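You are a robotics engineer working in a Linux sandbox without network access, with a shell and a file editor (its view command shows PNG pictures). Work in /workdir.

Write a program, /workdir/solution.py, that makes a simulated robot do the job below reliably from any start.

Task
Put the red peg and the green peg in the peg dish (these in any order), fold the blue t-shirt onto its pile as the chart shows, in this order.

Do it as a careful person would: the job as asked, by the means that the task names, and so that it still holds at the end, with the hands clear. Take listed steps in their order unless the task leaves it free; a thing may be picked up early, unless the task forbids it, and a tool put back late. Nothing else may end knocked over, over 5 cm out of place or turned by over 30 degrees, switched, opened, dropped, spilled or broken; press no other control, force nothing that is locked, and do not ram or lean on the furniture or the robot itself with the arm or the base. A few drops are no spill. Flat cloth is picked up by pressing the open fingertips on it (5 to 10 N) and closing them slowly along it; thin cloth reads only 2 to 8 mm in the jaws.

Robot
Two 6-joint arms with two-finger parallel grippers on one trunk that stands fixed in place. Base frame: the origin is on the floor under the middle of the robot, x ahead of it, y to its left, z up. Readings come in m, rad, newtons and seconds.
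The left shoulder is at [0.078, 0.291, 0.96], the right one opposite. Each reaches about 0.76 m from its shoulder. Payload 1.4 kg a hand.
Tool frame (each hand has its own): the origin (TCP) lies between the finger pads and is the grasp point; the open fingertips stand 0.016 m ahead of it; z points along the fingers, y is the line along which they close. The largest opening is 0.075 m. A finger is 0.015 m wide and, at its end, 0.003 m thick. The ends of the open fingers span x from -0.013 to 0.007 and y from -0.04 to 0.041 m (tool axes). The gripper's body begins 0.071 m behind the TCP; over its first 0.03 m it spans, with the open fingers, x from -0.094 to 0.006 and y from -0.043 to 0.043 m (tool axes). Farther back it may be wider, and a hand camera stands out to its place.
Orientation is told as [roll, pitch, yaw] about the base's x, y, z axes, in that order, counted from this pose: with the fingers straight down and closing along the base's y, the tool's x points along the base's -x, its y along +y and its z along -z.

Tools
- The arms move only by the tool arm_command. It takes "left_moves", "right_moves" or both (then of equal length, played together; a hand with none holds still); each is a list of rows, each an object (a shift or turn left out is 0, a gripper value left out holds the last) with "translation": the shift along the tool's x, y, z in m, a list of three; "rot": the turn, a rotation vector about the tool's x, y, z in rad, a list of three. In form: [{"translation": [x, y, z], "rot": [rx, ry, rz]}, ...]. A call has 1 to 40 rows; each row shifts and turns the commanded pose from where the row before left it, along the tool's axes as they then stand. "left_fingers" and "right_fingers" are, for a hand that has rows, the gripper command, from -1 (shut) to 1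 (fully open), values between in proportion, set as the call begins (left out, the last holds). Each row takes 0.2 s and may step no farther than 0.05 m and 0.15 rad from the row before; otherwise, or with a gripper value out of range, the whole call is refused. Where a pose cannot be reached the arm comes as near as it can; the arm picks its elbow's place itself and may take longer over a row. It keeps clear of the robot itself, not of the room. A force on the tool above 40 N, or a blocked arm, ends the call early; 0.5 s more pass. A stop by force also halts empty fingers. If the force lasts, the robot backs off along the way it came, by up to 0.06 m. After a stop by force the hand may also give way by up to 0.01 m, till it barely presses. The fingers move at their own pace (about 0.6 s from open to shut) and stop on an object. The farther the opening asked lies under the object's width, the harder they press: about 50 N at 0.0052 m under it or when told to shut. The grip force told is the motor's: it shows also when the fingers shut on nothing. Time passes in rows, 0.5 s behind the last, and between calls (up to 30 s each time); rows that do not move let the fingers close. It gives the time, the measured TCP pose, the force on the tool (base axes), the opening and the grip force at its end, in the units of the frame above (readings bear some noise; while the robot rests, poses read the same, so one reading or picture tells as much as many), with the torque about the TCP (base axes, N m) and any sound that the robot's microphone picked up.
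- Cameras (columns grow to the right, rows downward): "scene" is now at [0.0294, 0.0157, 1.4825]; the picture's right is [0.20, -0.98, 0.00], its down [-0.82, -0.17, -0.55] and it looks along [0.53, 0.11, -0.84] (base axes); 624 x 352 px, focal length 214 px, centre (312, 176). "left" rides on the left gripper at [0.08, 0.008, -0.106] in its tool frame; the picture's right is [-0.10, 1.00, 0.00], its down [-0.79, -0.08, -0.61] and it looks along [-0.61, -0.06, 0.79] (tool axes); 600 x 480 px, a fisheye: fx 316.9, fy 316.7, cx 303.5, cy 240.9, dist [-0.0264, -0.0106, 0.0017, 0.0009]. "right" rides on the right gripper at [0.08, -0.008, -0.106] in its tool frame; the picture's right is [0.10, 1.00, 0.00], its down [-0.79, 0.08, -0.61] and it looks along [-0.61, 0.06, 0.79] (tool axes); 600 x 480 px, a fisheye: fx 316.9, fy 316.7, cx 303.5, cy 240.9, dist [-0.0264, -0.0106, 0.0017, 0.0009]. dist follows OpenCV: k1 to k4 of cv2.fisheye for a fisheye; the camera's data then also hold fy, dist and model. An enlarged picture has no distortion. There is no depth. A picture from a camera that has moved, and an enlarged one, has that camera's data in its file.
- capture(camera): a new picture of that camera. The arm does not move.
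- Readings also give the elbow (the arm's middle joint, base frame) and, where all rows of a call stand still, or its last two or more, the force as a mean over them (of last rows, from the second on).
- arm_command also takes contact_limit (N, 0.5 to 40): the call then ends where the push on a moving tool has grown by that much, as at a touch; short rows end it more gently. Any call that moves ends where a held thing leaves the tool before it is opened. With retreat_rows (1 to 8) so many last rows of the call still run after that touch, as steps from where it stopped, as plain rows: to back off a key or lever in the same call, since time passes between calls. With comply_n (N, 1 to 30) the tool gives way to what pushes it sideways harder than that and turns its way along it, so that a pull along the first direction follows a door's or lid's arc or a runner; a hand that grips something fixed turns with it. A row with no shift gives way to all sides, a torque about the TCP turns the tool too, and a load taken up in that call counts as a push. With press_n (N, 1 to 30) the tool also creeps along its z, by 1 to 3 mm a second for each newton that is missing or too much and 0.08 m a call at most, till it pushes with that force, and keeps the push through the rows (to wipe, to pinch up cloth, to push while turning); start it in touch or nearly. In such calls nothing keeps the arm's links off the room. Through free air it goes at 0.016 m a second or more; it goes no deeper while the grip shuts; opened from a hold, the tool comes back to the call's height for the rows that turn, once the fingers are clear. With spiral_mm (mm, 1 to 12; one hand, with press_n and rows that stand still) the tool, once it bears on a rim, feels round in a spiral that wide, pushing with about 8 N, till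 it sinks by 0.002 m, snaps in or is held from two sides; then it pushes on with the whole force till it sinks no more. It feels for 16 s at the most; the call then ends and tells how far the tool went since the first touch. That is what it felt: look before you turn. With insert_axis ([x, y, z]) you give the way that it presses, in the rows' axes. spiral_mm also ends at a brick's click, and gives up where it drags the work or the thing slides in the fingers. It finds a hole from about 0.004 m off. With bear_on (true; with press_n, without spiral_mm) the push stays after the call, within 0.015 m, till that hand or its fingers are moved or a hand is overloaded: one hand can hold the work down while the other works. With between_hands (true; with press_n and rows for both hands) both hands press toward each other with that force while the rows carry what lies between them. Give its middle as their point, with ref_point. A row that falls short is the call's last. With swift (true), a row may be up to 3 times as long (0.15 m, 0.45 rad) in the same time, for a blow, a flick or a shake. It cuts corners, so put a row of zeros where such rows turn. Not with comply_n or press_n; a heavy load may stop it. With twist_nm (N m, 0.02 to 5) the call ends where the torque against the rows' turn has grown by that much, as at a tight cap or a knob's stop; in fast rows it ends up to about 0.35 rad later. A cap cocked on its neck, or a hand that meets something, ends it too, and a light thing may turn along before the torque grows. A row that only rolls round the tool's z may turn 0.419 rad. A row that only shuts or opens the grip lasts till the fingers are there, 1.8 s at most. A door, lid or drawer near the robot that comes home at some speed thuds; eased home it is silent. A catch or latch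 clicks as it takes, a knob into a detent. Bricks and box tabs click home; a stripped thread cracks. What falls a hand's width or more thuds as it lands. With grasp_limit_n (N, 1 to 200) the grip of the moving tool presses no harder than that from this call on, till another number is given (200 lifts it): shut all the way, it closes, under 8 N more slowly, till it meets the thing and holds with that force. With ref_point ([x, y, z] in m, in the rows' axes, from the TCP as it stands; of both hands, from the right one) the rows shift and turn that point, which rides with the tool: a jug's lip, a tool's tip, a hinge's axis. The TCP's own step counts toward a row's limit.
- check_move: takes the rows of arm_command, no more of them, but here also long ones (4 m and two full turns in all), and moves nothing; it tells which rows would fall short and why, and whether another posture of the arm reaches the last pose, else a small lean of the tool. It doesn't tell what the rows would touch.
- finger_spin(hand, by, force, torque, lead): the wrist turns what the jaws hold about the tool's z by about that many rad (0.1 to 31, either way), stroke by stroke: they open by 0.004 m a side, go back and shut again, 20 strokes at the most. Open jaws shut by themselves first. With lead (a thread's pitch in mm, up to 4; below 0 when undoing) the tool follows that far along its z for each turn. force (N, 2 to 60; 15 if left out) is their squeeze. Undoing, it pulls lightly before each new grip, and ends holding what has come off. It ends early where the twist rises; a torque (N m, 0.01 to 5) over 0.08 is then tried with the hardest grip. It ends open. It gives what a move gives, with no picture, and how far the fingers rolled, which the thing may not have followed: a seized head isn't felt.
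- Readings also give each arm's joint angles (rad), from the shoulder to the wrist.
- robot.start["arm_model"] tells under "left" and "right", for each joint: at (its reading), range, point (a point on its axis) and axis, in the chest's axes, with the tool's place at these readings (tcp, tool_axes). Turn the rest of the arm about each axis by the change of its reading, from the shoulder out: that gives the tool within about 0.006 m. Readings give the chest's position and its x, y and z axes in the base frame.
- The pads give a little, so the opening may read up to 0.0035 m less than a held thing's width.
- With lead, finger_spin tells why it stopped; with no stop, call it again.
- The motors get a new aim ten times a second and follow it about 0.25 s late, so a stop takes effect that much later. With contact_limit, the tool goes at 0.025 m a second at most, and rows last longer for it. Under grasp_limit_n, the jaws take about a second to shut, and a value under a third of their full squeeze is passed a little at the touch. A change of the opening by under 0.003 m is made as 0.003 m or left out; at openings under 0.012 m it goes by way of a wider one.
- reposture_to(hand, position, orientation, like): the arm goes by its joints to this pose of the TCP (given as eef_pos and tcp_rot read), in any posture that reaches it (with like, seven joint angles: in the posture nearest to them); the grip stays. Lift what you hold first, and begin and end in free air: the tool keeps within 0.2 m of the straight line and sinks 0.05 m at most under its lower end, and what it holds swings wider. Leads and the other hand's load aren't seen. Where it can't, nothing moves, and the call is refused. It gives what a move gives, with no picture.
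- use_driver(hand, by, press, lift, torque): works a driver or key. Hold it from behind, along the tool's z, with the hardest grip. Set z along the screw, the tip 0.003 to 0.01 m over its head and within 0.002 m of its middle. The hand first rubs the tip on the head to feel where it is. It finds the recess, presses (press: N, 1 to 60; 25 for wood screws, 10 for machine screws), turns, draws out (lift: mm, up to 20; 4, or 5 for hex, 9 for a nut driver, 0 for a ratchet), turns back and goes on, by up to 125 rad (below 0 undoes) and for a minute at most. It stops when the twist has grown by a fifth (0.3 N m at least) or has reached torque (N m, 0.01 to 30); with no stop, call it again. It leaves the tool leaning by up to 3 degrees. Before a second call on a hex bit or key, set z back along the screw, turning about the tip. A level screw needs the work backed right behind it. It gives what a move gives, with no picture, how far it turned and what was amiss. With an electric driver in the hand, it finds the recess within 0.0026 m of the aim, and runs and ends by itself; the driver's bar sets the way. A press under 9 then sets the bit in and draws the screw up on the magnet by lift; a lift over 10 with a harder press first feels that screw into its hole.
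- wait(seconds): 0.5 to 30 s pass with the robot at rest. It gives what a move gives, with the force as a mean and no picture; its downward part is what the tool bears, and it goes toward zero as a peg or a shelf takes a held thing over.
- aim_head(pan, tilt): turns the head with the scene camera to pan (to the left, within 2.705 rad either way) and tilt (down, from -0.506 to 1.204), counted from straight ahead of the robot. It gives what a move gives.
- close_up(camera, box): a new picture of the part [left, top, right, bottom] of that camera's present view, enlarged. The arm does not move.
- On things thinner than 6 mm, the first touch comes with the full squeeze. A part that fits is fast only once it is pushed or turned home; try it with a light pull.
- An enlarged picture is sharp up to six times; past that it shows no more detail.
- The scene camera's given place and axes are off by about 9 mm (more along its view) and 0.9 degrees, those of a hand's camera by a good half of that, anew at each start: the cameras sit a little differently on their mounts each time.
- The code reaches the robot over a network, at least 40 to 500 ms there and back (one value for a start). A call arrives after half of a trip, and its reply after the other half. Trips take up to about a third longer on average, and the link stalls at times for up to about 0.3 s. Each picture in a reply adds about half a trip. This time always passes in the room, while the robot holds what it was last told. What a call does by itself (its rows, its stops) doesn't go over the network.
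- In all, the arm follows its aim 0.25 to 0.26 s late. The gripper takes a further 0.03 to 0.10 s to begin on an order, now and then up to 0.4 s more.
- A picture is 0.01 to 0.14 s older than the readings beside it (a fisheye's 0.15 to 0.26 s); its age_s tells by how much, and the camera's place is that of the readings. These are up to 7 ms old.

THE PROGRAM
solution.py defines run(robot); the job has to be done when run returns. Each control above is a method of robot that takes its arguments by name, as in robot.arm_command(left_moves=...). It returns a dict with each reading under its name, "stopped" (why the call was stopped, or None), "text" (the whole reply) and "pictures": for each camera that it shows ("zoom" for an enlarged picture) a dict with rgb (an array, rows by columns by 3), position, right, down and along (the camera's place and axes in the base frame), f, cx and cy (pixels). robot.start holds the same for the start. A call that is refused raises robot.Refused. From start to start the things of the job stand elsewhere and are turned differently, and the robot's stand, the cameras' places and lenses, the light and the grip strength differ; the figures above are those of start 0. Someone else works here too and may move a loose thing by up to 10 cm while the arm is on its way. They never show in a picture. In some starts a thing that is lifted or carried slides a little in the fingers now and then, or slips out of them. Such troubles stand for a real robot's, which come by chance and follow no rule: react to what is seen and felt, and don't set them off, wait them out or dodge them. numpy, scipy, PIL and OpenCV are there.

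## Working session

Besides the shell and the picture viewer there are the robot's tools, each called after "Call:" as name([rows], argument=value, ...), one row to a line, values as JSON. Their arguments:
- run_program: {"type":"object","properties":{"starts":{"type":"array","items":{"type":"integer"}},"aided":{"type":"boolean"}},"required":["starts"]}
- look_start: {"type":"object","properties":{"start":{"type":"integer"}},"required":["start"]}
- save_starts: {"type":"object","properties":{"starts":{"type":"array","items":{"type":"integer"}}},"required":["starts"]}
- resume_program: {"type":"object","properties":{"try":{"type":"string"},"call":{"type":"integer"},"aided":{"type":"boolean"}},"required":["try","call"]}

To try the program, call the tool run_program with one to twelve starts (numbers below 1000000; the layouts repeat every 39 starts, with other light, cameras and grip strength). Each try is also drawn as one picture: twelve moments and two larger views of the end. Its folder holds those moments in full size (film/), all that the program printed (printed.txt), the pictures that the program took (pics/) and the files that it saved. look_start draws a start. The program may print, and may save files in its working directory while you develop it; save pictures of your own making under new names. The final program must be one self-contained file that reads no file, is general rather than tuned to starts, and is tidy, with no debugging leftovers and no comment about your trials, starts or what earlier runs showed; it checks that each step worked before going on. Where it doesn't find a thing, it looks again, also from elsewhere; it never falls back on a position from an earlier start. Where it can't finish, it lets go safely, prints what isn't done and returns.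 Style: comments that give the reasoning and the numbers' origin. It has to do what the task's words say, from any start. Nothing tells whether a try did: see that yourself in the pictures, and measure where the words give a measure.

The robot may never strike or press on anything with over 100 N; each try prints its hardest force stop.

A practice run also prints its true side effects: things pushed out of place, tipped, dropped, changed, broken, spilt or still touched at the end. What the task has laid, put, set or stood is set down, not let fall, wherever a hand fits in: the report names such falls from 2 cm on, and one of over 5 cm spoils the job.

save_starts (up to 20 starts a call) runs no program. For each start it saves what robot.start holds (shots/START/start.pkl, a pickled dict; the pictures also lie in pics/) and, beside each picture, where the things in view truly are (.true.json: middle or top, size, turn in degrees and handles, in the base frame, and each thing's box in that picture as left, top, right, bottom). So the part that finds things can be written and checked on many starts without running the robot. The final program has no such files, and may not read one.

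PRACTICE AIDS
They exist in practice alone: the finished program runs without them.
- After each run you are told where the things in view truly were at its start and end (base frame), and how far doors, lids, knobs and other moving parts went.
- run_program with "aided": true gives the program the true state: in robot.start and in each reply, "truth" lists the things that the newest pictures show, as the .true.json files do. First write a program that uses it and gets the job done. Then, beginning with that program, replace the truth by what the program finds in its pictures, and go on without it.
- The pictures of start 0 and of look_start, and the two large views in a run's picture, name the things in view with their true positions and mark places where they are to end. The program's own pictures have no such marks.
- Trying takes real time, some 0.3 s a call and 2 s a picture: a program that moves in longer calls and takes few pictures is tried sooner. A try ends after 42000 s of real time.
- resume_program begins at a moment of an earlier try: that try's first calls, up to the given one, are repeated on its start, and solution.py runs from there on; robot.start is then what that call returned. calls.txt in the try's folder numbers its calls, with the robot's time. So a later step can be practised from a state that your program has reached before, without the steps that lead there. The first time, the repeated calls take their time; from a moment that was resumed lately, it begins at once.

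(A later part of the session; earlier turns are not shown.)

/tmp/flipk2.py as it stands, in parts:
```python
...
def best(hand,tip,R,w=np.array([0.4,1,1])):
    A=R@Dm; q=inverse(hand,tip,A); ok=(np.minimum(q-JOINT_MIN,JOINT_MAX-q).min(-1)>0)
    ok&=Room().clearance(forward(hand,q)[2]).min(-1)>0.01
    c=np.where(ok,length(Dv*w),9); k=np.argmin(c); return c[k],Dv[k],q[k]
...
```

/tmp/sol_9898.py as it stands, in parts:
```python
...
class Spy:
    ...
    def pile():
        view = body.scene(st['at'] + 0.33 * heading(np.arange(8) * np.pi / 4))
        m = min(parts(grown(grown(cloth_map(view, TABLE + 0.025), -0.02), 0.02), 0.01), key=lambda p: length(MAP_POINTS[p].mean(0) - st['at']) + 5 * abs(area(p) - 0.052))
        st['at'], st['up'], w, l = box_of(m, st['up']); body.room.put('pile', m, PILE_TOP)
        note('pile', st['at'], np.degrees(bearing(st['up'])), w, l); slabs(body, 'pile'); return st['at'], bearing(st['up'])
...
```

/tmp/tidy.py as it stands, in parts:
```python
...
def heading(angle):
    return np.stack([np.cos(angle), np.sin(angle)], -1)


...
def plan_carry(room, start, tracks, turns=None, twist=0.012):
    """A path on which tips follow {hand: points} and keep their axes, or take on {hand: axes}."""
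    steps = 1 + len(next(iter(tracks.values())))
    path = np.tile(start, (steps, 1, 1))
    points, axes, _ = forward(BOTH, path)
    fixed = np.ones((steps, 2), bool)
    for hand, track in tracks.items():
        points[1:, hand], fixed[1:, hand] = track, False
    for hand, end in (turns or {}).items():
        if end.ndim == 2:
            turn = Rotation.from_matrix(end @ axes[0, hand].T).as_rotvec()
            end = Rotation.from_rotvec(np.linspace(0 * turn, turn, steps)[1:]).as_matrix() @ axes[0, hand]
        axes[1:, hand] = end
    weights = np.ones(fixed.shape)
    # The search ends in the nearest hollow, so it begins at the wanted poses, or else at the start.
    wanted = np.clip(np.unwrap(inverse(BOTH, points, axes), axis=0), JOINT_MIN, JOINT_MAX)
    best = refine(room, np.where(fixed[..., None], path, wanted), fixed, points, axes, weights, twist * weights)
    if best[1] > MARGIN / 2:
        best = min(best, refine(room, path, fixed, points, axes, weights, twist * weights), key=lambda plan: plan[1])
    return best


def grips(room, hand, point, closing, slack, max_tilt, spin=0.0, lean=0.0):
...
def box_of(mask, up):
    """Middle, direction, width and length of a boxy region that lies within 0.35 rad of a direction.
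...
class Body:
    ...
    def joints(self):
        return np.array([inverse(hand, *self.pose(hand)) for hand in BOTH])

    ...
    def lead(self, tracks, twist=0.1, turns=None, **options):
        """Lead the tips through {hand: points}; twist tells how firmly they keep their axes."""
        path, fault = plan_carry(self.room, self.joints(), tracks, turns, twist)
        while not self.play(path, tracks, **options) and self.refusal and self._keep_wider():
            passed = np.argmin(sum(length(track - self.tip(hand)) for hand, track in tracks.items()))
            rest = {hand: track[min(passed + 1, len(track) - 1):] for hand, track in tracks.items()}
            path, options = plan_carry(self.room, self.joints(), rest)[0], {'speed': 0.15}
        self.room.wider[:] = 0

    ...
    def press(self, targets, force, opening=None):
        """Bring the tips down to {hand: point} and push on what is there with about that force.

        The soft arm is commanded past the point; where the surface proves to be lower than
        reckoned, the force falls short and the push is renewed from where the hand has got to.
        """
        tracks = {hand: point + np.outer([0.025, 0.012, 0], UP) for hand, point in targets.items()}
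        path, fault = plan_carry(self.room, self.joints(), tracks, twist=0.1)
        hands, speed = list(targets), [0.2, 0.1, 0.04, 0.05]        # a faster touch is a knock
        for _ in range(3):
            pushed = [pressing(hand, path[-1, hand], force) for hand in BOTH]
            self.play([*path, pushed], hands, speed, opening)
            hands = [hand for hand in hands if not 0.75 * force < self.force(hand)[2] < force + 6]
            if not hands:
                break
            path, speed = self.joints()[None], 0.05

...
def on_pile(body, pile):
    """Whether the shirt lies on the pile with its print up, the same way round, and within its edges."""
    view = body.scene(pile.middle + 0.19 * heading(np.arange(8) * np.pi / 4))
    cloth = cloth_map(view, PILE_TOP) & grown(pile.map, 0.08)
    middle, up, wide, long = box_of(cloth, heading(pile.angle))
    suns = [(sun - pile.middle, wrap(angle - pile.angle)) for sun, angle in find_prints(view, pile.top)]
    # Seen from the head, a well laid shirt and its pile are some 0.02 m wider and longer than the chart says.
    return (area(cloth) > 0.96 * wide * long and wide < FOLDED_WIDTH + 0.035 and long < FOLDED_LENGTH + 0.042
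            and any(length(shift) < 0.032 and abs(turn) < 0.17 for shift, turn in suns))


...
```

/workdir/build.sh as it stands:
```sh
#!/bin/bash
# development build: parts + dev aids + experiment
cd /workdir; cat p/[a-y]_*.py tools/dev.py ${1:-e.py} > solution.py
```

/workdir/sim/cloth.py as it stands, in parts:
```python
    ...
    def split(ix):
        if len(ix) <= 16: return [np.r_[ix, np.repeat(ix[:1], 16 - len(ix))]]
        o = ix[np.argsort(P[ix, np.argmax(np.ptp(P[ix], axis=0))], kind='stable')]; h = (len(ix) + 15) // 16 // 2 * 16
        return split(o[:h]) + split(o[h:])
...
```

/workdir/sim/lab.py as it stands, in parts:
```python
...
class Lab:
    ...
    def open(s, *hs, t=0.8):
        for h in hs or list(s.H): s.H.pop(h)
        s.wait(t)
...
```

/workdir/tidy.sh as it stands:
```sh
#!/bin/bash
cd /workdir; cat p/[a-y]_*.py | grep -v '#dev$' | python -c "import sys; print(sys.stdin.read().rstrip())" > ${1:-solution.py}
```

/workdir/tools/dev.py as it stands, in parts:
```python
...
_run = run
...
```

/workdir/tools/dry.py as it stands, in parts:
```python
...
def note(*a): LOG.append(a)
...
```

```bash
cd /workdir; cat > /tmp/ed5.py <<'EOF'
import sys; sys.path.insert(0,'/tmp'); from sub import sub
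E,C,I='p/e_arms.py','p/c_plan.py','p/i_fold.py'
sub(E,"""        path, fault = plan_carry(self.room, self.joints(), tracks, turns, twist)
        note('lead fault', fault)  #dev
""","""        path = plan_carry(self.room, self.joints(), tracks, turns, twist)
""")
sub(E,"plan_carry(self.room, self.joints(), rest)[0]","plan_carry(self.room, self.joints(), rest)")
sub(E,"""        path, fault = plan_carry(self.room, self.joints(), tracks, twist=0.1)
        note('press fault', fault)  #dev
""","""        path = plan_carry(self.room, self.joints(), tracks, twist=0.1)
""")
sub(C,"""key=lambda plan: plan[1])
    return best
""","""key=lambda plan: plan[1])
    note('lead fault', best[1])  #dev
    return best[0]
""")
sub(I,"""    middle, up, wide, long = box_of(cloth, heading(pile.angle))
""","""    wide, long = box_of(cloth, heading(pile.angle))[2:]
    middle, up = box_of(cloth, heading(pile.angle))[:2]  #dev
""")
EOF
python /tmp/ed5.py; grep -n plan_carry p/*.py; ./tidy.sh /tmp/tidy.py; python /tmp/names.py /tmp/tidy.py; awk 'length>120 {print FILENAME": "FNR": "length}' /tmp/tidy.py | wc -l; sed -n 60,200p sim/emu.py | grep -n -A30 "__main__" | cut -c1-220
```

```text
p/c_plan.py:131:def plan_carry(room, start, tracks, turns=None, twist=0.012):
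p/e_arms.py:122:        path = plan_carry(self.room, self.joints(), tracks, turns, twist)
p/e_arms.py:126:            path, options = plan_carry(self.room, self.joints(), rest), {'speed': 0.15}
p/e_arms.py:141:        path = plan_carry(self.room, self.joints(), tracks, twist=0.1)
attrs never read {'green', 'red'}
18
130:if __name__ == '__main__':
131-    src = open(os.environ.get('SOL', '/workdir/solution.py')).read()
132-    for n in map(int, sys.argv[1:]):
133-        out = os.environ.get('OUT', f'/tmp/emu/{n}'); os.system(f'rm -rf {out}; mkdir -p {out}'); os.chdir(out); t = time.time()
134-        e = Emu(n, out, **eval(os.environ.get('EMU', '{}'))); g = {'EMU': e}; exec(compile(src, 'solution.py', 'exec'), g); g['run'](e); e.idle(1); e.capture('scene')
135-        log = open('log.txt').read() if os.path.exists('log.txt') else ''
136-        print(n, f't={e.t:.0f} awake {e.awake:.0f} calls {e.n} real {time.time() - t:.0f}', e.notes, 'pegs', [int(1000 * np.linalg.norm(p[0][:2] - e.L['dish'][:2])) for p in e.pegs], log[log.index('Traceback'):][-int
```

```bash
cd /workdir; ./tidy.sh; cp solution.py /tmp/tidy_1.py; cat > e_log.py <<'EOF'
# logging only: no extra calls
PEEK, CAP = False, 1e6
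def look(*a): pass
def main(robot): _run(robot)
EOF
(cat p/[a-y]_*.py tools/dev.py e_log.py > /tmp/emusol.py; cd /workdir; export OMP_NUM_THREADS=1 OPENBLAS_NUM_THREADS=1; printf '%s\n' 2 8 | SOL=/tmp/emusol.py timeout 900 xargs -P2 -n1 python sim/emu.py > /tmp/emu_out.txt 2>&1 &)
```

```text
(no output)
```

Call:
run_program(starts=[266])

```text
start 266: the program ran to its end; ended at 144 s after 94 calls; force stops 0; side effects: none; picture: runs/043_start266/film.png
truly, at the start (base frame, m): peg middle [0.211, 0.211, 0.748], turned 130.0 degrees; peg dish top [0.38, 0.38, 0.744], turned -90.0 degrees; peg middle [0.186, 0.04, 0.748], turned -125.0 degrees; blue t-shirt middle [0.403, -0.017, 0.766], its own corners (two of the hem, then the upper outer ends) [[0.421, -0.02, 0.741], [0.376, 0.029, 0.741], [0.346, 0.059, 0.745], [0.483, -0.074, 0.741]], the middle of its top edge [0.377, 0.095, 0.741], 24% lying open; peg dish middle [0.38, 0.38, 0.755], turned -90.0 degrees
truly, at the end (base frame, m): peg middle [0.357, 0.379, 0.752], turned -92.0 degrees; peg dish top [0.38, 0.38, 0.744], turned -90.0 degrees; peg middle [0.185, 0.034, 0.747], turned -111.0 degrees; blue t-shirt middle [0.403, -0.017, 0.766], its own corners (two of the hem, then the upper outer ends) [[0.421, -0.02, 0.741], [0.376, 0.029, 0.741], [0.346, 0.059, 0.745], [0.483, -0.074, 0.741]], the middle of its top edge [0.377, 0.095, 0.741], 24% lying open; peg dish middle [0.38, 0.38, 0.755], turned -90.0 degrees; folded blue t-shirt middle [0.432, -0.347, 0.771], turned -88.0 degrees; folded blue t-shirt middle [0.443, -0.354, 0.75], turned -91.0 degrees
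Not done: the pegs into the dish and the shirt onto its pile, since the pegs are not in the dish.
```

```bash
cat /tmp/emu_out.txt; for n in 2 8; do grep -E "ROUND|lie:|SLIP|far fold|box|package|on pile|ALL DONE|Trace|Error" /tmp/emu/$n/log.txt | cut -c1-170 | tail -12; tail -1 /tmp/emu/$n/log.txt; done; cd /workdir; cp -r runs/043_start266 keep/; cat runs/043_start266/calls.txt | cut -c1-200 | sed -n 20,50p; ls runs/043_start266/pics
```

```text
199 t=None cpu 0.0 real 1 close_up camera=scene box=[170, 124, 453, 278]
   # ROUND cuffs newer 0
215 t=None cpu 0.0 real 0 close_up camera=scene box=[170, 124, 453, 278]
   # ROUND end newer 0 low 0.342
233 t=None cpu 0.0 real 0 close_up camera=scene box=[170, 124, 453, 278]
   # lie: misfit 0.0098 0.013 mess area 0.0942 hem 1 turn -13.178 straight 0.104 chord 0.3768 DOWN folds [0.099 0.185] neat False pleat 0.0608
240 t=None cpu 0.0 real 1 close_up camera=scene box=[170, 124, 453, 278]
   # ROUND diagonal newer 1 aside -0.0339 deepest 0.1941
256 t=None cpu 0.0 real 1 close_up camera=scene box=[170, 124, 453, 278]
   # ROUND diagonal newer 0 aside -0.1021 deepest 0.242
270 t=None cpu 0.0 real 1 close_up camera=scene box=[170, 124, 453, 278]
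   # ROUND diagonal newer 1 aside -0.0023 deepest 0.302
   # lead fault 0.0018
300 t=None cpu 0.0 real 0 close_up camera=scene box=[171, 127, 441, 273]
   # lie: misfit 0.0114 0.0108 mess area 0.0584 hem 1 turn -25.7831 straight 0.23 chord 0.3845 DOWN folds [-0.068  0.072] neat False pleat 0.0711
307 t=None cpu 0.0 real 1 close_up camera=scene box=[171, 127, 441, 273]
   # ROUND diagonal newer 1 aside 0.0056 deepest 0.25
321 t=None cpu 0.0 real 1 close_up camera=scene box=[171, 127, 441, 273]
   # ROUND diagonal newer 0 aside 0.017 deepest 0.4302
335 t=None cpu 0.0 real 1 close_up camera=scene box=[171, 127, 441, 273]
   # ROUND cuffs newer 1
351 t=None cpu 0.0 real 0 close_up camera=scene box=[171, 127, 441, 273]
   # ROUND end newer 1 low 0.3875
372 t=None cpu 0.0 real 0 close_up camera=scene box=[171, 127, 441, 273]
   # lie: misfit 0.0051 0.0044 sideways area 0.1233 hem 1 turn -0.0 straight 0.162 chord 0.406 UP folds [0.104 0.195] neat False pleat 0.0092
   # lead fault 0.0012
20 32.8 s capture
21 35.2 s arm_command
22 35.4 s capture
23 38.8 s arm_command
24 39.0 s capture
25 40.4 s arm_command
26 40.6 s capture
27 44.3 s arm_command
28 44.5 s capture
29 46.3 s arm_command
30 47.2 s reposture_to
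31 48.5 s arm_command
32 49.7 s arm_command
33 52.0 s arm_command
34 52.9 s arm_command
35 54.0 s arm_command
36 56.2 s arm_command
37 56.4 s capture
38 59.8 s arm_command
39 60.0 s capture
40 63.6 s arm_command
41 63.8 s capture
42 65.7 s arm_command
43 66.6 s reposture_to
44 67.9 s arm_command
45 69.1 s arm_command
46 71.4 s arm_command
47 72.3 s arm_command
48 73.4 s arm_command
49 75.6 s arm_command
50 75.8 s capture
000_left.json
000_left.png
000_right.json
000_right.png
000_scene.json
000_scene.png
003_scene.json
003_scene.png
005_left.json
005_left.png
013_left.json
013_left.png
019_scene.json
019_scene.png
021_left.json
021_left.png
024_left.json
024_left.png
026_scene.json
026_scene.png
028_left.json
028_left.png
030_left.json
030_left.png
033_left.json
033_left.png
044_scene.json
044_scene.png
046_left.json
046_left.png
049_left.json
049_left.png
060_scene.json
060_scene.png
062_left.json
062_left.png
065_left.json
065_left.png
076_scene.json
076_scene.png
078_left.json
078_left.png
081_scene.json
081_scene.png
083_left.json
083_left.png
086_scene.json
086_scene.png
088_left.json
088_left.png
091_left.json
091_left.png
101_scene.json
101_scene.png
103_left.json
103_left.png
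106_scene.json
106_scene.png
108_left.json
108_left.png
111_left.json
111_left.png
113_scene.json
113_scene.png
```

View /workdir/runs/043_start266/film.png

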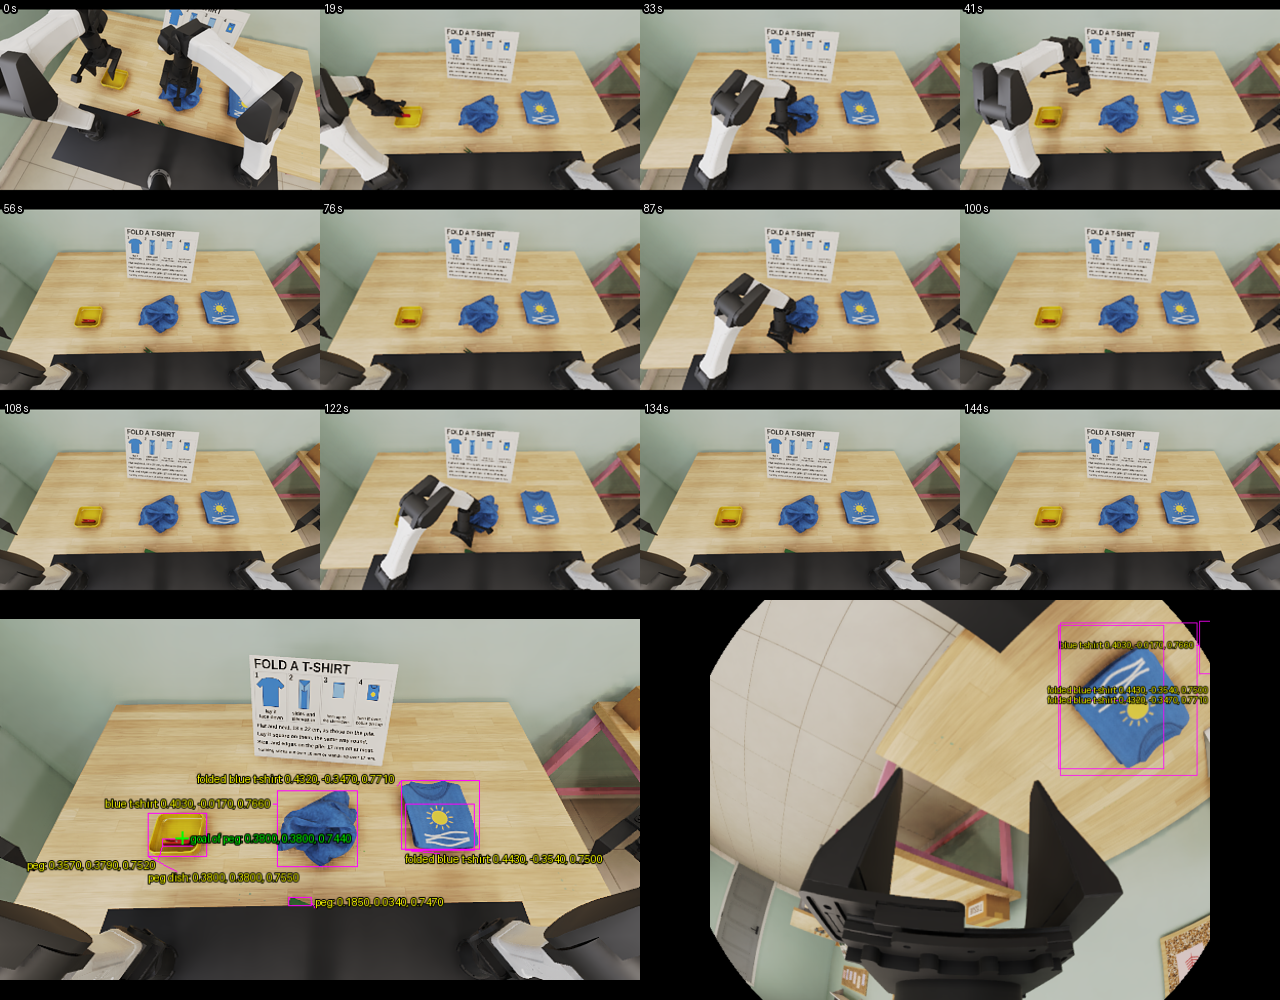

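```bash
cd /workdir; pkill -f sim/emu.py; grep -l Traceback /tmp/emu/2/log.txt /tmp/emu/8/log.txt; cat > e.py <<'EOF'
# logging only: no extra calls; shorter allowance so that the batch ends in time
PEEK = False
TIME_LIMIT, PATIENCE = 15000.0, 540.0
CAP = (TIME_LIMIT + 1300) / 60
def look(*a): pass
def main(robot): _run(robot)
EOF
./build.sh; python -c "import ast;ast.parse(open('solution.py').read())"; rm -rf /tmp/p_044; cp -r p /tmp/p_044; python -c "
import numpy as np; s=np.random.default_rng(0).integers(300,999999,12); print(s.tolist(), (s%39).tolist())"
```

```text
[850668, 637069, 511282, 270005, 308036, 41261, 75517, 16822, 175514, 813325, 649520, 912780] [0, 4, 31, 8, 14, 38, 13, 13, 14, 19, 14, 24]
```

Call:
run_program(starts=[850668,637069,511282,270005,308036,41261,75517,16822,175514,813325,649520,912780])

```text
start 850668: the program ran to its end; ended at 421 s after 294 calls; force stops 0; side effects: none; picture: runs/044_start850668/film.png
truly, at the start (base frame, m): peg middle [0.525, 0.136, 0.748], turned 1.0 degrees; peg dish top [0.528, 0.279, 0.744], turned -62.0 degrees; peg middle [0.42, -0.25, 0.748], turned 101.0 degrees; blue t-shirt middle [0.592, -0.115, 0.766], its own corners (two of the hem, then the upper outer ends) [[0.608, -0.125, 0.741], [0.586, -0.062, 0.741], [0.571, -0.023, 0.745], [0.643, -0.2, 0.741]], the middle of its top edge [0.613, -0.002, 0.741], 24% lying open; peg dish middle [0.528, 0.279, 0.755], turned -62.0 degrees; folded blue t-shirt middle [0.603, -0.374, 0.771], turned -88.0 degrees; folded blue t-shirt middle [0.614, -0.38, 0.75], turned -90.0 degrees
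truly, at the end (base frame, m): peg middle [0.511, 0.301, 0.752], turned -57.0 degrees; peg dish top [0.527, 0.3, 0.744], turned -63.0 degrees; peg middle [0.546, 0.311, 0.752], turned 121.0 degrees; blue t-shirt middle [0.504, 0.008, 0.735], its own corners (two of the hem, then the upper outer ends) [[0.383, -0.218, 0.741], [0.682, -0.185, 0.753], [0.629, 0.124, 0.741], [0.379, 0.064, 0.608]], the middle of its top edge [0.463, 0.202, 0.742], 82% lying open
Not done: the shirt onto its pile, since the shirt could not be spread out.

start 637069: the program ran to its end; ended at 436 s after 225 calls; force stops 15, the hardest at 47 N; side effects: gw tee pile was pushed out of place; picture: runs/044_start637069/film.png
truly, at the start (base frame, m): peg middle [0.376, 0.173, 0.748], turned 27.0 degrees; peg dish top [0.446, 0.405, 0.744], turned -170.0 degrees; peg middle [0.345, -0.433, 0.748], turned 60.0 degrees; blue t-shirt middle [0.47, -0.047, 0.766], its own corners (two of the hem, then the upper outer ends) [[0.489, -0.051, 0.741], [0.447, 0.001, 0.741], [0.42, 0.034, 0.745], [0.546, -0.11, 0.741]], the middle of its top edge [0.453, 0.067, 0.741], 24% lying open; peg dish middle [0.446, 0.405, 0.755], turned -170.0 degrees; folded blue t-shirt middle [0.541, -0.366, 0.771], turned -101.0 degrees; folded blue t-shirt middle [0.549, -0.379, 0.75], turned -104.0 degrees
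truly, at the end (base frame, m): peg middle [0.466, 0.402, 0.752], turned 102.0 degrees; peg dish top [0.446, 0.405, 0.744], turned -170.0 degrees; peg middle [0.425, 0.4, 0.752], turned 95.0 degrees; blue t-shirt middle [0.485, -0.378, 0.795], its own corners (two of the hem, then the upper outer ends) [[0.601, -0.348, 0.789], [0.549, -0.431, 0.79], [0.56, -0.34, 0.801], [0.471, -0.366, 0.786]], the middle of its top edge [0.601, -0.404, 0.783], 28% lying open; peg dish middle [0.446, 0.405, 0.755], turned -170.0 degrees; folded blue t-shirt middle [0.459, -0.367, 0.75], turned -107.0 degrees; folded blue t-shirt middle [0.513, -0.374, 0.771], turned -104.0 degrees

start 511282: the program ran to its end; ended at 465 s after 269 calls; force stops 0; side effects: gw tee pile was pushed out of place; picture: runs/044_start511282/film.png
truly, at the start (base frame, m): peg middle [0.355, 0.331, 0.748], turned -139.0 degrees; peg dish top [0.411, 0.55, 0.744], turned -131.0 degrees; peg middle [0.477, -0.014, 0.748], turned 83.0 degrees; blue t-shirt middle [0.556, 0.15, 0.766], its own corners (two of the hem, then the upper outer ends) [[0.574, 0.146, 0.741], [0.532, 0.198, 0.741], [0.505, 0.23, 0.745], [0.632, 0.088, 0.741]], the middle of its top edge [0.538, 0.264, 0.741], 24% lying open; folded blue t-shirt middle [0.513, -0.254, 0.771], turned -112.0 degrees; folded blue t-shirt middle [0.519, -0.261, 0.75], turned -115.0 degrees; peg dish middle [0.411, 0.55, 0.755], turned -131.0 degrees
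truly, at the end (base frame, m): peg middle [0.393, 0.536, 0.752], turned 139.0 degrees; peg dish top [0.411, 0.551, 0.744], turned -131.0 degrees; peg middle [0.417, 0.571, 0.752], turned -43.0 degrees; blue t-shirt middle [0.438, -0.018, 0.752], its own corners (two of the hem, then the upper outer ends) [[0.473, 0.248, 0.743], [0.452, 0.087, 0.741], [0.498, -0.13, 0.741], [0.489, -0.107, 0.762]], the middle of its top edge [0.425, -0.187, 0.761], 39% lying open; peg dish middle [0.411, 0.551, 0.755], turned -131.0 degrees
Not done: the shirt onto its pile, since the shirt could not be spread out.
Not done: tidying up, since the pile is not back in its place.

start 270005: the program ran to its end; ended at 434 s after 294 calls; force stops 0; side effects: none; picture: runs/044_start270005/film.png
truly, at the start (base frame, m): peg middle [0.364, 0.373, 0.748], turned -116.0 degrees; peg dish top [0.251, 0.532, 0.744], turned -97.0 degrees; peg middle [0.243, -0.265, 0.748], turned -115.0 degrees; blue t-shirt middle [0.454, 0.163, 0.766], its own corners (two of the hem, then the upper outer ends) [[0.472, 0.156, 0.741], [0.438, 0.214, 0.741], [0.416, 0.25, 0.745], [0.521, 0.09, 0.741]], the middle of its top edge [0.453, 0.278, 0.741], 24% lying open; folded blue t-shirt middle [0.417, -0.224, 0.771], turned -77.0 degrees; folded blue t-shirt middle [0.431, -0.223, 0.75], turned -80.0 degrees; peg dish middle [0.251, 0.532, 0.755], turned -97.0 degrees
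truly, at the end (base frame, m): peg middle [0.242, 0.504, 0.752], turned 175.0 degrees; peg dish top [0.251, 0.532, 0.744], turned -97.0 degrees; peg middle [0.245, 0.546, 0.752], turned 175.0 degrees; blue t-shirt middle [0.43, -0.003, 0.747], its own corners (two of the hem, then the upper outer ends) [[0.278, -0.201, 0.743], [0.517, -0.178, 0.752], [0.534, 0.075, 0.747], [0.245, 0.109, 0.741]], the middle of its top edge [0.47, 0.178, 0.743], 70% lying open; peg dish middle [0.251, 0.532, 0.755], turned -97.0 degrees; folded blue t-shirt middle [0.4, -0.24, 0.771], turned -72.0 degrees; folded blue t-shirt middle [0.413, -0.238, 0.75], turned -74.0 degrees
Not done: the shirt onto its pile, since the shirt could not be spread out.

start 308036: the program ran to its end; ended at 343 s after 220 calls; force stops 0; side effects: none; picture: runs/044_start308036/film.png
truly, at the start (base frame, m): peg middle [0.264, 0.314, 0.748], turned 15.0 degrees; peg dish top [0.355, 0.556, 0.744], turned 93.0 degrees; peg middle [0.415, 0.012, 0.748], turned -105.0 degrees; blue t-shirt middle [0.445, 0.171, 0.766], its own corners (two of the hem, then the upper outer ends) [[0.463, 0.163, 0.741], [0.432, 0.222, 0.741], [0.412, 0.259, 0.745], [0.507, 0.094, 0.741]], the middle of its top edge [0.451, 0.285, 0.741], 24% lying open; folded blue t-shirt middle [0.361, -0.248, 0.771], turned -102.0 degrees; folded blue t-shirt middle [0.369, -0.261, 0.75], turned -105.0 degrees; peg dish middle [0.355, 0.556, 0.755], turned 93.0 degrees
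truly, at the end (base frame, m): peg middle [0.338, 0.54, 0.752], turned 85.0 degrees; peg dish top [0.358, 0.556, 0.744], turned 93.0 degrees; peg middle [0.373, 0.545, 0.752], turned 86.0 degrees; blue t-shirt middle [0.38, -0.257, 0.793], its own corners (two of the hem, then the upper outer ends) [[0.46, -0.188, 0.789], [0.465, -0.327, 0.784], [0.435, -0.206, 0.799], [0.415, -0.27, 0.786]], the middle of its top edge [0.498, -0.264, 0.777], 31% lying open; peg dish middle [0.358, 0.556, 0.755], turned 93.0 degrees; folded blue t-shirt middle [0.379, -0.254, 0.771], turned -87.0 degrees; folded blue t-shirt middle [0.395, -0.256, 0.75], turned -91.0 degrees

start 41261: the program ran to its end; ended at 317 s after 173 calls; force stops 0; side effects: none; picture: runs/044_start41261/film.png
truly, at the start (base frame, m): peg middle [0.257, -0.106, 0.748], turned 66.0 degrees; peg dish top [0.43, 0.28, 0.744], turned -90.0 degrees; peg middle [0.382, -0.269, 0.748], turned -4.0 degrees; blue t-shirt middle [0.429, -0.063, 0.766], its own corners (two of the hem, then the upper outer ends) [[0.447, -0.068, 0.741], [0.408, -0.014, 0.741], [0.382, 0.02, 0.745], [0.502, -0.13, 0.741]], the middle of its top edge [0.417, 0.051, 0.741], 24% lying open; folded blue t-shirt middle [0.446, -0.42, 0.771], turned -88.0 degrees; folded blue t-shirt middle [0.457, -0.427, 0.75], turned -91.0 degrees; peg dish middle [0.43, 0.28, 0.755], turned -90.0 degrees
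truly, at the end (base frame, m): peg middle [0.431, 0.331, 0.752], turned 178.0 degrees; peg dish top [0.431, 0.312, 0.744], turned -92.0 degrees; peg middle [0.422, 0.294, 0.752], turned -1.0 degrees; blue t-shirt middle [0.427, -0.4, 0.794], its own corners (two of the hem, then the upper outer ends) [[0.513, -0.325, 0.792], [0.527, -0.447, 0.783], [0.483, -0.341, 0.8], [0.413, -0.381, 0.786]], the middle of its top edge [0.541, -0.375, 0.783], 29% lying open; folded blue t-shirt middle [0.441, -0.389, 0.771], turned -84.0 degrees; peg dish middle [0.431, 0.312, 0.755], turned -92.0 degrees; folded blue t-shirt middle [0.455, -0.387, 0.75], turned -85.0 degrees

start 75517: the program ran to its end; ended at 269 s after 170 calls; force stops 0; side effects: none; picture: runs/044_start75517/film.png
truly, at the start (base frame, m): peg middle [0.466, 0.294, 0.748], turned -33.0 degrees; peg dish top [0.367, 0.487, 0.744], turned 115.0 degrees; peg middle [0.325, -0.423, 0.748], turned 147.0 degrees; blue t-shirt middle [0.489, 0.043, 0.766], its own corners (two of the hem, then the upper outer ends) [[0.507, 0.043, 0.741], [0.455, 0.084, 0.741], [0.422, 0.11, 0.745], [0.577, -0.002, 0.741]], the middle of its top edge [0.446, 0.15, 0.741], 24% lying open; peg dish middle [0.367, 0.487, 0.755], turned 115.0 degrees; folded blue t-shirt middle [0.434, -0.189, 0.771], turned -89.0 degrees; folded blue t-shirt middle [0.444, -0.197, 0.75], turned -92.0 degrees
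truly, at the end (base frame, m): peg middle [0.357, 0.5, 0.752], turned 22.0 degrees; peg dish top [0.367, 0.487, 0.744], turned 115.0 degrees; peg middle [0.371, 0.459, 0.752], turned -154.0 degrees; blue t-shirt middle [0.392, -0.201, 0.795], its own corners (two of the hem, then the upper outer ends) [[0.449, -0.112, 0.79], [0.441, -0.263, 0.792], [0.447, -0.14, 0.794], [0.44, -0.24, 0.792]], the middle of its top edge [0.523, -0.166, 0.782], 30% lying open; peg dish middle [0.367, 0.487, 0.755], turned 115.0 degrees

start 16822: the program ran to its end; ended at 297 s after 194 calls; force stops 0; side effects: none; picture: runs/044_start16822/film.png
truly, at the start (base frame, m): peg middle [0.466, 0.294, 0.748], turned -33.0 degrees; peg dish top [0.367, 0.487, 0.744], turned 115.0 degrees; peg middle [0.325, -0.423, 0.748], turned 147.0 degrees; blue t-shirt middle [0.489, 0.043, 0.766], its own corners (two of the hem, then the upper outer ends) [[0.507, 0.043, 0.741], [0.455, 0.084, 0.741], [0.422, 0.11, 0.745], [0.577, -0.002, 0.741]], the middle of its top edge [0.446, 0.15, 0.741], 24% lying open; folded blue t-shirt middle [0.434, -0.189, 0.771], turned -89.0 degrees; folded blue t-shirt middle [0.444, -0.197, 0.75], turned -92.0 degrees; peg dish middle [0.367, 0.487, 0.755], turned 115.0 degrees
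truly, at the end (base frame, m): peg middle [0.377, 0.461, 0.752], turned 30.0 degrees; peg dish top [0.367, 0.487, 0.744], turned 115.0 degrees; peg middle [0.359, 0.501, 0.752], turned -154.0 degrees; blue t-shirt middle [0.402, -0.19, 0.794], its own corners (two of the hem, then the upper outer ends) [[0.484, -0.112, 0.792], [0.505, -0.224, 0.786], [0.43, -0.124, 0.806], [0.42, -0.216, 0.786]], the middle of its top edge [0.516, -0.169, 0.783], 29% lying open; peg dish middle [0.367, 0.487, 0.755], turned 115.0 degrees

start 175514: the program ran to its end; ended at 301 s after 163 calls; force stops 0; side effects: none; picture: runs/044_start175514/film.png
truly, at the start (base frame, m): peg middle [0.264, 0.314, 0.748], turned 15.0 degrees; peg dish top [0.355, 0.556, 0.744], turned 93.0 degrees; peg middle [0.415, 0.012, 0.748], turned -105.0 degrees; blue t-shirt middle [0.445, 0.171, 0.766], its own corners (two of the hem, then the upper outer ends) [[0.463, 0.163, 0.741], [0.432, 0.222, 0.741], [0.412, 0.259, 0.745], [0.507, 0.094, 0.741]], the middle of its top edge [0.451, 0.285, 0.741], 24% lying open; folded blue t-shirt middle [0.361, -0.248, 0.771], turned -102.0 degrees; folded blue t-shirt middle [0.369, -0.261, 0.75], turned -105.0 degrees; peg dish middle [0.355, 0.556, 0.755], turned 93.0 degrees
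truly, at the end (base frame, m): peg middle [0.375, 0.548, 0.752], turned 93.0 degrees; peg dish top [0.355, 0.556, 0.744], turned 93.0 degrees; peg middle [0.334, 0.548, 0.752], turned 88.0 degrees; blue t-shirt middle [0.376, -0.273, 0.791], its own corners (two of the hem, then the upper outer ends) [[0.475, -0.18, 0.8], [0.45, -0.359, 0.768], [0.455, -0.26, 0.79], [0.4, -0.296, 0.786]], the middle of its top edge [0.495, -0.284, 0.782], 32% lying open; peg dish middle [0.355, 0.556, 0.755], turned 93.0 degrees; folded blue t-shirt middle [0.38, -0.255, 0.771], turned -96.0 degrees; folded blue t-shirt middle [0.398, -0.264, 0.75], turned -95.0 degrees

start 813325: the program ran to its end; ended at 347 s after 205 calls; force stops 0; side effects: none; picture: runs/044_start813325/film.png
truly, at the start (base frame, m): peg middle [0.386, 0.204, 0.748], turned 125.0 degrees; peg dish top [0.48, 0.33, 0.744], turned -90.0 degrees; peg middle [0.357, -0.207, 0.748], turned -14.0 degrees; blue t-shirt middle [0.456, 0.001, 0.766], its own corners (two of the hem, then the upper outer ends) [[0.471, -0.011, 0.741], [0.458, 0.055, 0.741], [0.45, 0.096, 0.745], [0.494, -0.09, 0.741]], the middle of its top edge [0.495, 0.11, 0.741], 24% lying open; peg dish middle [0.48, 0.33, 0.755], turned -90.0 degrees
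truly, at the end (base frame, m): peg middle [0.483, 0.311, 0.752], turned -179.0 degrees; peg dish top [0.48, 0.33, 0.744], turned -90.0 degrees; peg middle [0.47, 0.352, 0.752], turned 0.0 degrees; blue t-shirt middle [0.465, -0.439, 0.793], its own corners (two of the hem, then the upper outer ends) [[0.583, -0.388, 0.786], [0.518, -0.525, 0.784], [0.541, -0.417, 0.792], [0.468, -0.466, 0.786]], the middle of its top edge [0.572, -0.499, 0.777], 31% lying open; folded blue t-shirt middle [0.469, -0.439, 0.771], turned -118.0 degrees; folded blue t-shirt middle [0.454, -0.424, 0.75], turned -107.0 degrees

start 649520: the program ran to its end; ended at 402 s after 228 calls; force stops 0; side effects: none; picture: runs/044_start649520/film.png
truly, at the start (base frame, m): peg middle [0.264, 0.314, 0.748], turned 15.0 degrees; peg dish top [0.355, 0.556, 0.744], turned 93.0 degrees; peg middle [0.415, 0.012, 0.748], turned -105.0 degrees; blue t-shirt middle [0.445, 0.171, 0.766], its own corners (two of the hem, then the upper outer ends) [[0.463, 0.163, 0.741], [0.432, 0.222, 0.741], [0.412, 0.259, 0.745], [0.507, 0.094, 0.741]], the middle of its top edge [0.451, 0.285, 0.741], 24% lying open; folded blue t-shirt middle [0.361, -0.248, 0.771], turned -102.0 degrees; folded blue t-shirt middle [0.369, -0.261, 0.75], turned -105.0 degrees; peg dish middle [0.355, 0.556, 0.755], turned 93.0 degrees
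truly, at the end (base frame, m): peg middle [0.373, 0.548, 0.752], turned 91.0 degrees; peg dish top [0.355, 0.556, 0.744], turned 93.0 degrees; peg middle [0.334, 0.56, 0.752], turned 85.0 degrees; blue t-shirt middle [0.339, -0.282, 0.789], its own corners (two of the hem, then the upper outer ends) [[0.442, -0.177, 0.784], [0.385, -0.387, 0.746], [0.446, -0.324, 0.782], [0.379, -0.306, 0.787]], the middle of its top edge [0.459, -0.283, 0.774], 33% lying open; peg dish middle [0.355, 0.556, 0.755], turned 93.0 degrees; folded blue t-shirt middle [0.338, -0.262, 0.771], turned -97.0 degrees; folded blue t-shirt middle [0.352, -0.271, 0.75], turned -96.0 degrees

start 912780: the program ran to its end; ended at 290 s after 171 calls; force stops 0; side effects: none; picture: runs/044_start912780/film.png
truly, at the start (base frame, m): peg middle [0.464, 0.415, 0.748], turned 28.0 degrees; peg dish top [0.53, 0.53, 0.744], turned -90.0 degrees; peg middle [0.356, 0.13, 0.748], turned -98.0 degrees; blue t-shirt middle [0.56, 0.167, 0.766], its own corners (two of the hem, then the upper outer ends) [[0.575, 0.155, 0.741], [0.563, 0.221, 0.741], [0.554, 0.262, 0.745], [0.597, 0.076, 0.741]], the middle of its top edge [0.599, 0.276, 0.741], 24% lying open; folded blue t-shirt middle [0.559, -0.23, 0.771], turned -108.0 degrees; folded blue t-shirt middle [0.565, -0.239, 0.75], turned -111.0 degrees
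truly, at the end (base frame, m): peg middle [0.529, 0.512, 0.752], turned 2.0 degrees; peg dish top [0.53, 0.529, 0.744], turned -90.0 degrees; peg middle [0.523, 0.551, 0.752], turned 11.0 degrees; blue t-shirt middle [0.538, -0.23, 0.793], its own corners (two of the hem, then the upper outer ends) [[0.657, -0.175, 0.765], [0.57, -0.326, 0.792], [0.615, -0.212, 0.793], [0.541, -0.274, 0.792]], the middle of its top edge [0.641, -0.291, 0.774], 30% lying open
```

```bash
cd /workdir; cp -r runs/044_* keep/; ls keep | grep 044; for d in keep/044_*; do echo "== $d"; grep -E "^ *[0-9]+ t=" $d/log.txt | awk '{s+=$6} END {print "real", s}'; grep -E "ROUND|lie:|SLIP|far end|far fold|# box|package|on pile|ALL DONE|Trouble" $d/log.txt | cut -c5-60 | awk '{printf "%s %s; ", $1, $2}'; echo; done
```

```text
044_start16822
044_start175514
044_start270005
044_start308036
044_start41261
044_start511282
044_start637069
044_start649520
044_start75517
044_start813325
044_start850668
044_start912780
== keep/044_start16822
real 5860
ROUND diagonal; ROUND diagonal; ROUND cuffs; far end; ROUND end; lie: misfit; lie: misfit; lie: misfit; lie: misfit; far fold:; box [; package [0.394; package [0.381; package [0.386; box [0.386; on pile:; ALL DONE; 
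== keep/044_start175514
real 4765
ROUND cuffs; far end; ROUND end; lie: misfit; lie: misfit; lie: misfit; lie: misfit; far fold:; box [; package [0.374; package [0.39; package [0.39; box [0.39; on pile:; ALL DONE; 
== keep/044_start270005
real 9691
ROUND diagonal; ROUND diagonal; ROUND diagonal; ROUND diagonal; ROUND diagonal; ROUND cuffs; far end; ROUND end; lie: misfit; lie: misfit; SLIP the; lie: misfit; lie: misfit; lie: misfit; far fold:; box [0.346; SLIP the; box [0.346; SLIP the; box [0.346; SLIP the; ROUND diagonal; ROUND cuffs; far end; ROUND end; lie: misfit; SLIP the; raise Trouble('the; _path>.Trouble: the; ALL DONE; 
== keep/044_start308036
real 6349
ROUND cuffs; far end; ROUND diagonal; ROUND swap; ROUND cuffs; far end; ROUND end; lie: misfit; lie: misfit; lie: misfit; lie: misfit; far fold:; box [; package [0.403; package [0.405; package [0.405; box [0.405; on pile:; ALL DONE; 
== keep/044_start41261
real 4682
ROUND cuffs; far end; ROUND end; lie: misfit; lie: misfit; lie: misfit; far fold:; box [; package [0.393; package [0.397; package [0.397; box [0.397; on pile:; ALL DONE; 
== keep/044_start511282
real 9614
ROUND diagonal; ROUND cuffs; far end; ROUND diagonal; ROUND diagonal; ROUND diagonal; ROUND cuffs; far end; ROUND end; lie: misfit; lie: misfit; lie: misfit; lie: misfit; far fold:; box [; package [0.413; ROUND diagonal; ROUND diagonal; SLIP the; raise Trouble('the; _path>.Trouble: the; raise Trouble(f'the; _path>.Trouble: the; ALL DONE; 
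== keep/044_start637069
real 7708
ROUND cuffs; far end; ROUND end; lie: misfit; lie: misfit; lie: misfit; far fold:; box [; package [0.399; package [0.387; package [0.387; box [0.387; on pile:; ALL DONE; 
== keep/044_start649520
real 7402
ROUND diagonal; ROUND end; lie: misfit; ROUND diagonal; ROUND cuffs; far end; ROUND end; lie: misfit; lie: misfit; lie: misfit; far fold:; box [; package [0.383; package [0.393; package [0.392; box [0.392; on pile:; ALL DONE; 
== keep/044_start75517
real 4994
ROUND diagonal; ROUND end; lie: misfit; lie: misfit; lie: misfit; far fold:; box [; package [0.394; package [0.379; package [0.384; box [0.384; on pile:; ALL DONE; 
== keep/044_start813325
real 5328
ROUND cuffs; far end; ROUND end; lie: misfit; lie: misfit; lie: misfit; far fold:; box [; package [0.394; package [0.373; package [0.379; box [0.379; on pile:; ALL DONE; 
== keep/044_start850668
real 8859
ROUND diagonal; ROUND end; lie: misfit; lie: misfit; lie: misfit; lie: misfit; ROUND swap; ROUND diagonal; ROUND diagonal; ROUND cuffs; far end; ROUND cuffs; far end; SLIP the; ROUND cuffs; far end; ROUND end; raise Trouble('the; _path>.Trouble: the; ALL DONE; 
== keep/044_start912780
real 4796
ROUND diagonal; ROUND end; lie: misfit; lie: misfit; lie: misfit; far fold:; box [; package [0.38; package [0.372; package [0.372; box [0.372; on pile:; ALL DONE; 
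```

```bash
cd /workdir; ls keep/044_start16822 keep/044_start16822/film; python - <<'EOF'
import glob,cv2,numpy as np,json
S=[308036,41261,75517,16822,175514,813325,649520,912780,637069]
rows=[]
for s in S:
    d=f'keep/044_start{s}'; L=open(d+'/log.txt').read().split('\n')
    i=next(k for k,l in enumerate(L) if '# on pile' in l); print(s,L[i][5:260])
    for l in L[i:]:
        if any(k in l for k in ('# push','# pile','# dish')) and 'level' not in l: print('     ',l[5:150])
    z=sorted(glob.glob(d+'/pics/*zoom*.png')); print(len(z), z[-1])
EOF
```

```text
keep/044_start16822:
calls.txt
film
film.png
log.txt
pics
printed.txt
solution.py

keep/044_start16822/film:
00_0s.png
01_21s.png
02_41s.png
03_54s.png
04_73s.png
05_97s.png
06_115s.png
07_138s.png
08_168s.png
09_198s.png
10_249s.png
11_297s.png
308036 on pile: pile [ 0.396 -0.206] 9.0803 box [ 0.008 -0.003] -1.7189 0.1909 0.2254 fill 0.9873 suns [(array([ 0.002, -0.005]), np.float64(-0.09757069898937987))]
      push pile side 3 slant -0.25 way 0.0553 turn -4.7524 expect [ 0.388 -0.261] hand 1 opening 0.075 short None
      pile [ 0.386 -0.245] -0.6855 misfit 0.007
24 keep/044_start308036/pics/254_zoom.png
41261 on pile: pile [ 0.403 -0.185] 6.2115 box [ 0.002 -0.007] -0.573 0.1905 0.2187 fill 0.9969 suns [(array([-0.008, -0.007]), np.float64(0.03876347802987912))]
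      push pile side 3 slant 0.0 way 0.22 turn 0.0 expect [ 0.427 -0.404] hand 1 opening 0.075 short None
      pile [ 0.427 -0.374] 5.4953 misfit 0.0073
      push dish side 2 slant 0.0 way 0.0553 turn 0.0 expect [0.43  0.303] hand 0 opening 0.075 short None
      dish [0.432 0.329] 87.8514 misfit 0.0063
20 keep/044_start41261/pics/206_zoom.png
75517 on pile: pile [ 0.417 -0.175] 7.0641 box [ 0.006 -0.003] 0.573 0.1943 0.2391 fill 0.9949 suns [(array([-0.001, -0.006]), np.float64(0.08964164003003239))]
      push pile side 3 slant 0.25 way 0.0318 turn 2.7354 expect [ 0.429 -0.205] hand 1 opening 0.075 short None
      pile [ 0.431 -0.209] 9.0833 misfit 0.005
19 keep/044_start75517/pics/200_zoom.png
16822 on pile: pile [ 0.405 -0.191] 5.363 box [ 0.006 -0.002] 2.2918 0.1882 0.2283 fill 0.9926 suns [(array([-0.001, -0.007]), np.float64(0.0561266266640601))]
20 keep/044_start16822/pics/227_zoom.png
175514 on pile: pile [ 0.382 -0.192] 7.94 box [ 0.009 -0.004] -1.1459 0.2084 0.2361 fill 0.9833 suns [(array([ 0.003, -0.014]), np.float64(0.016551555221726577))]
      push pile side 3 slant -0.25 way 0.0729 turn -6.2641 expect [ 0.37  -0.264] hand 1 opening 0.075 short None
      pile [ 0.372 -0.276] -6.2023 misfit 0.007
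21 keep/044_start175514/pics/195_zoom.png
813325 on pile: pile [ 0.411 -0.161] -6.5173 box [0.004 0.   ] 0.573 0.1899 0.2251 fill 0.9757 suns [(array([ 0.004, -0.008]), np.float64(0.05200766321010564))]
      push pile side 3 slant 0.25 way 0.1669 turn 0.0 expect [ 0.434 -0.326] hand 1 opening 0.075 short None
      pile [ 0.428 -0.302] -5.8011 misfit 0.0076
      push pile side 3 slant 0.25 way 0.0961 turn -8.2566 expect [ 0.435 -0.398] hand 1 opening 0.075 short 0.0232
      pile [ 0.427 -0.394] -14.0578 misfit 0.0073
      push pile side 0 slant 0.0 way 0.0318 turn -5.4709 expect [ 0.458 -0.403] hand 1 opening 0.0338 short None
      pile [ 0.428 -0.393] -13.7991 misfit 0.0073
      push pile side 0 slant 0.0 way 0.0318 turn -5.4709 expect [ 0.458 -0.402] hand 1 opening 0.0338 short 0.03
      pile [ 0.454 -0.41 ] -31.4453 misfit 0.0104
23 keep/044_start813325/pics/240_zoom.png
649520 on pile: pile [ 0.388 -0.183] 8.3026 box [ 0.012 -0.008] 2.2918 0.2108 0.2385 fill 0.9703 suns [(array([ 0.  , -0.01]), np.float64(0.09786378327609047))]
      push pile side 3 slant -0.25 way 0.0961 turn -8.2566 expect [ 0.371 -0.278] hand 1 opening 0.075 short None
      pile [ 0.375 -0.272] -6.3998 misfit 0.0067
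      push pile side 2 slant -0.25 way 0.0318 turn 0.0 expect [ 0.345 -0.261] hand 1 opening 0.075 short None
      pile [ 0.333 -0.267] -7.116 misfit 0.0068
26 keep/044_start649520/pics/262_zoom.png
912780 on pile: pile [ 0.433 -0.161] 6.0305 box [0.005 0.009] 2.8648 0.2001 0.2364 fill 0.9728 suns [(array([ 0.013, -0.005]), np.float64(0.10919208682074455))]
      push pile side 3 slant 0.25 way 0.0729 turn -12.5282 expect [ 0.451 -0.232] hand 1 opening 0.075 short None
      pile [ 0.439 -0.226] -14.3759 misfit 0.007
      push pile side 0 slant 0.25 way 0.0961 turn -8.2566 expect [ 0.535 -0.233] hand 0 opening 0.0503 short None
      pile [ 0.511 -0.257] -27.6459 misfit 0.0102
      push pile side 1 slant -0.125 way 0.0318 turn 0.0 expect [ 0.529 -0.231] hand 1 opening 0.075 short None
      pile [ 0.531 -0.229] -30.5107 misfit 0.01
21 keep/044_start912780/pics/205_zoom.png
637069 on pile: pile [ 0.42  -0.152] 6.4936 box [-0.001 -0.009] -3.4377 0.199 0.2282 fill 0.9953 suns [(array([-0.01 , -0.011]), np.float64(-0.0018230234700484793))]
      push pile side 3 slant 0.25 way 0.22 turn -18.9076 expect [ 0.464 -0.368] hand 1 opening 0.075 short None
      pile [ 0.44  -0.384] -18.8598 misfit 0.0052
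      push pile side 0 slant 0.25 way 0.0961 turn 0.0 expect [ 0.535 -0.392] hand 1 opening 0.0503 short None
      pile [ 0.439 -0.384] -18.8598 misfit 0.0052
      push pile side 0 slant 0.125 way 0.0961 turn 0.0 expect [ 0.533 -0.403] hand 1 opening 0.075 short 0.03
      pile [ 0.495 -0.397] -18.8598 misfit 0.0093
      push pile side 0 slant 0.25 way 0.042 turn 0.0 expect [ 0.537 -0.4  ] hand 1 opening 0.075 short 0.03
      pile [ 0.497 -0.396] -18.1436 misfit 0.0093
      push pile side 0 slant 0.125 way 0.042 turn 0.0 expect [ 0.538 -0.404] hand 1 opening 0.075 short 0.03
      pile [ 0.496 -0.396] -18.8598 misfit 0.0093
      push pile side 0 slant 0.125 way 0.042 turn 0.0 expect [ 0.537 -0.405] hand 1 opening 0.075 short 0.03
      pile [ 0.497 -0.397] -18.8598 misfit 0.0094
      push pile side 0 slant 0.125 way 0.042 turn 0.0 expect [ 0.539 -0.405] hand 1 opening 0.075 short 0.03
      pile [ 0.505 -0.399] -18.1436 misfit 0.0095
      push pile side 0 slant 0.25 way 0.0318 turn 0.0 expect [ 0.536 -0.402] hand 1 opening 0.075 short 0.03
      pile [ 0.506 -0.402] -18.1436 misfit 0.0095
      push pile side 0 slant 0.25 way 0.0318 turn 0.0 expect [ 0.538 -0.404] hand 1 opening 0.075 short 0.03
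      pile [ 0.506 -0.4  ] -18.1436 misfit 0.0095
      push pile side 0 slant 0.25 way 0.0318 turn 0.0 expect [ 0.538 -0.402] hand 1 opening 0.075 short 0.03
      pile [ 0.506 -0.4  ] -18.8598 misfit 0.0095
26 keep/044_start637069/pics/266_zoom.png
```

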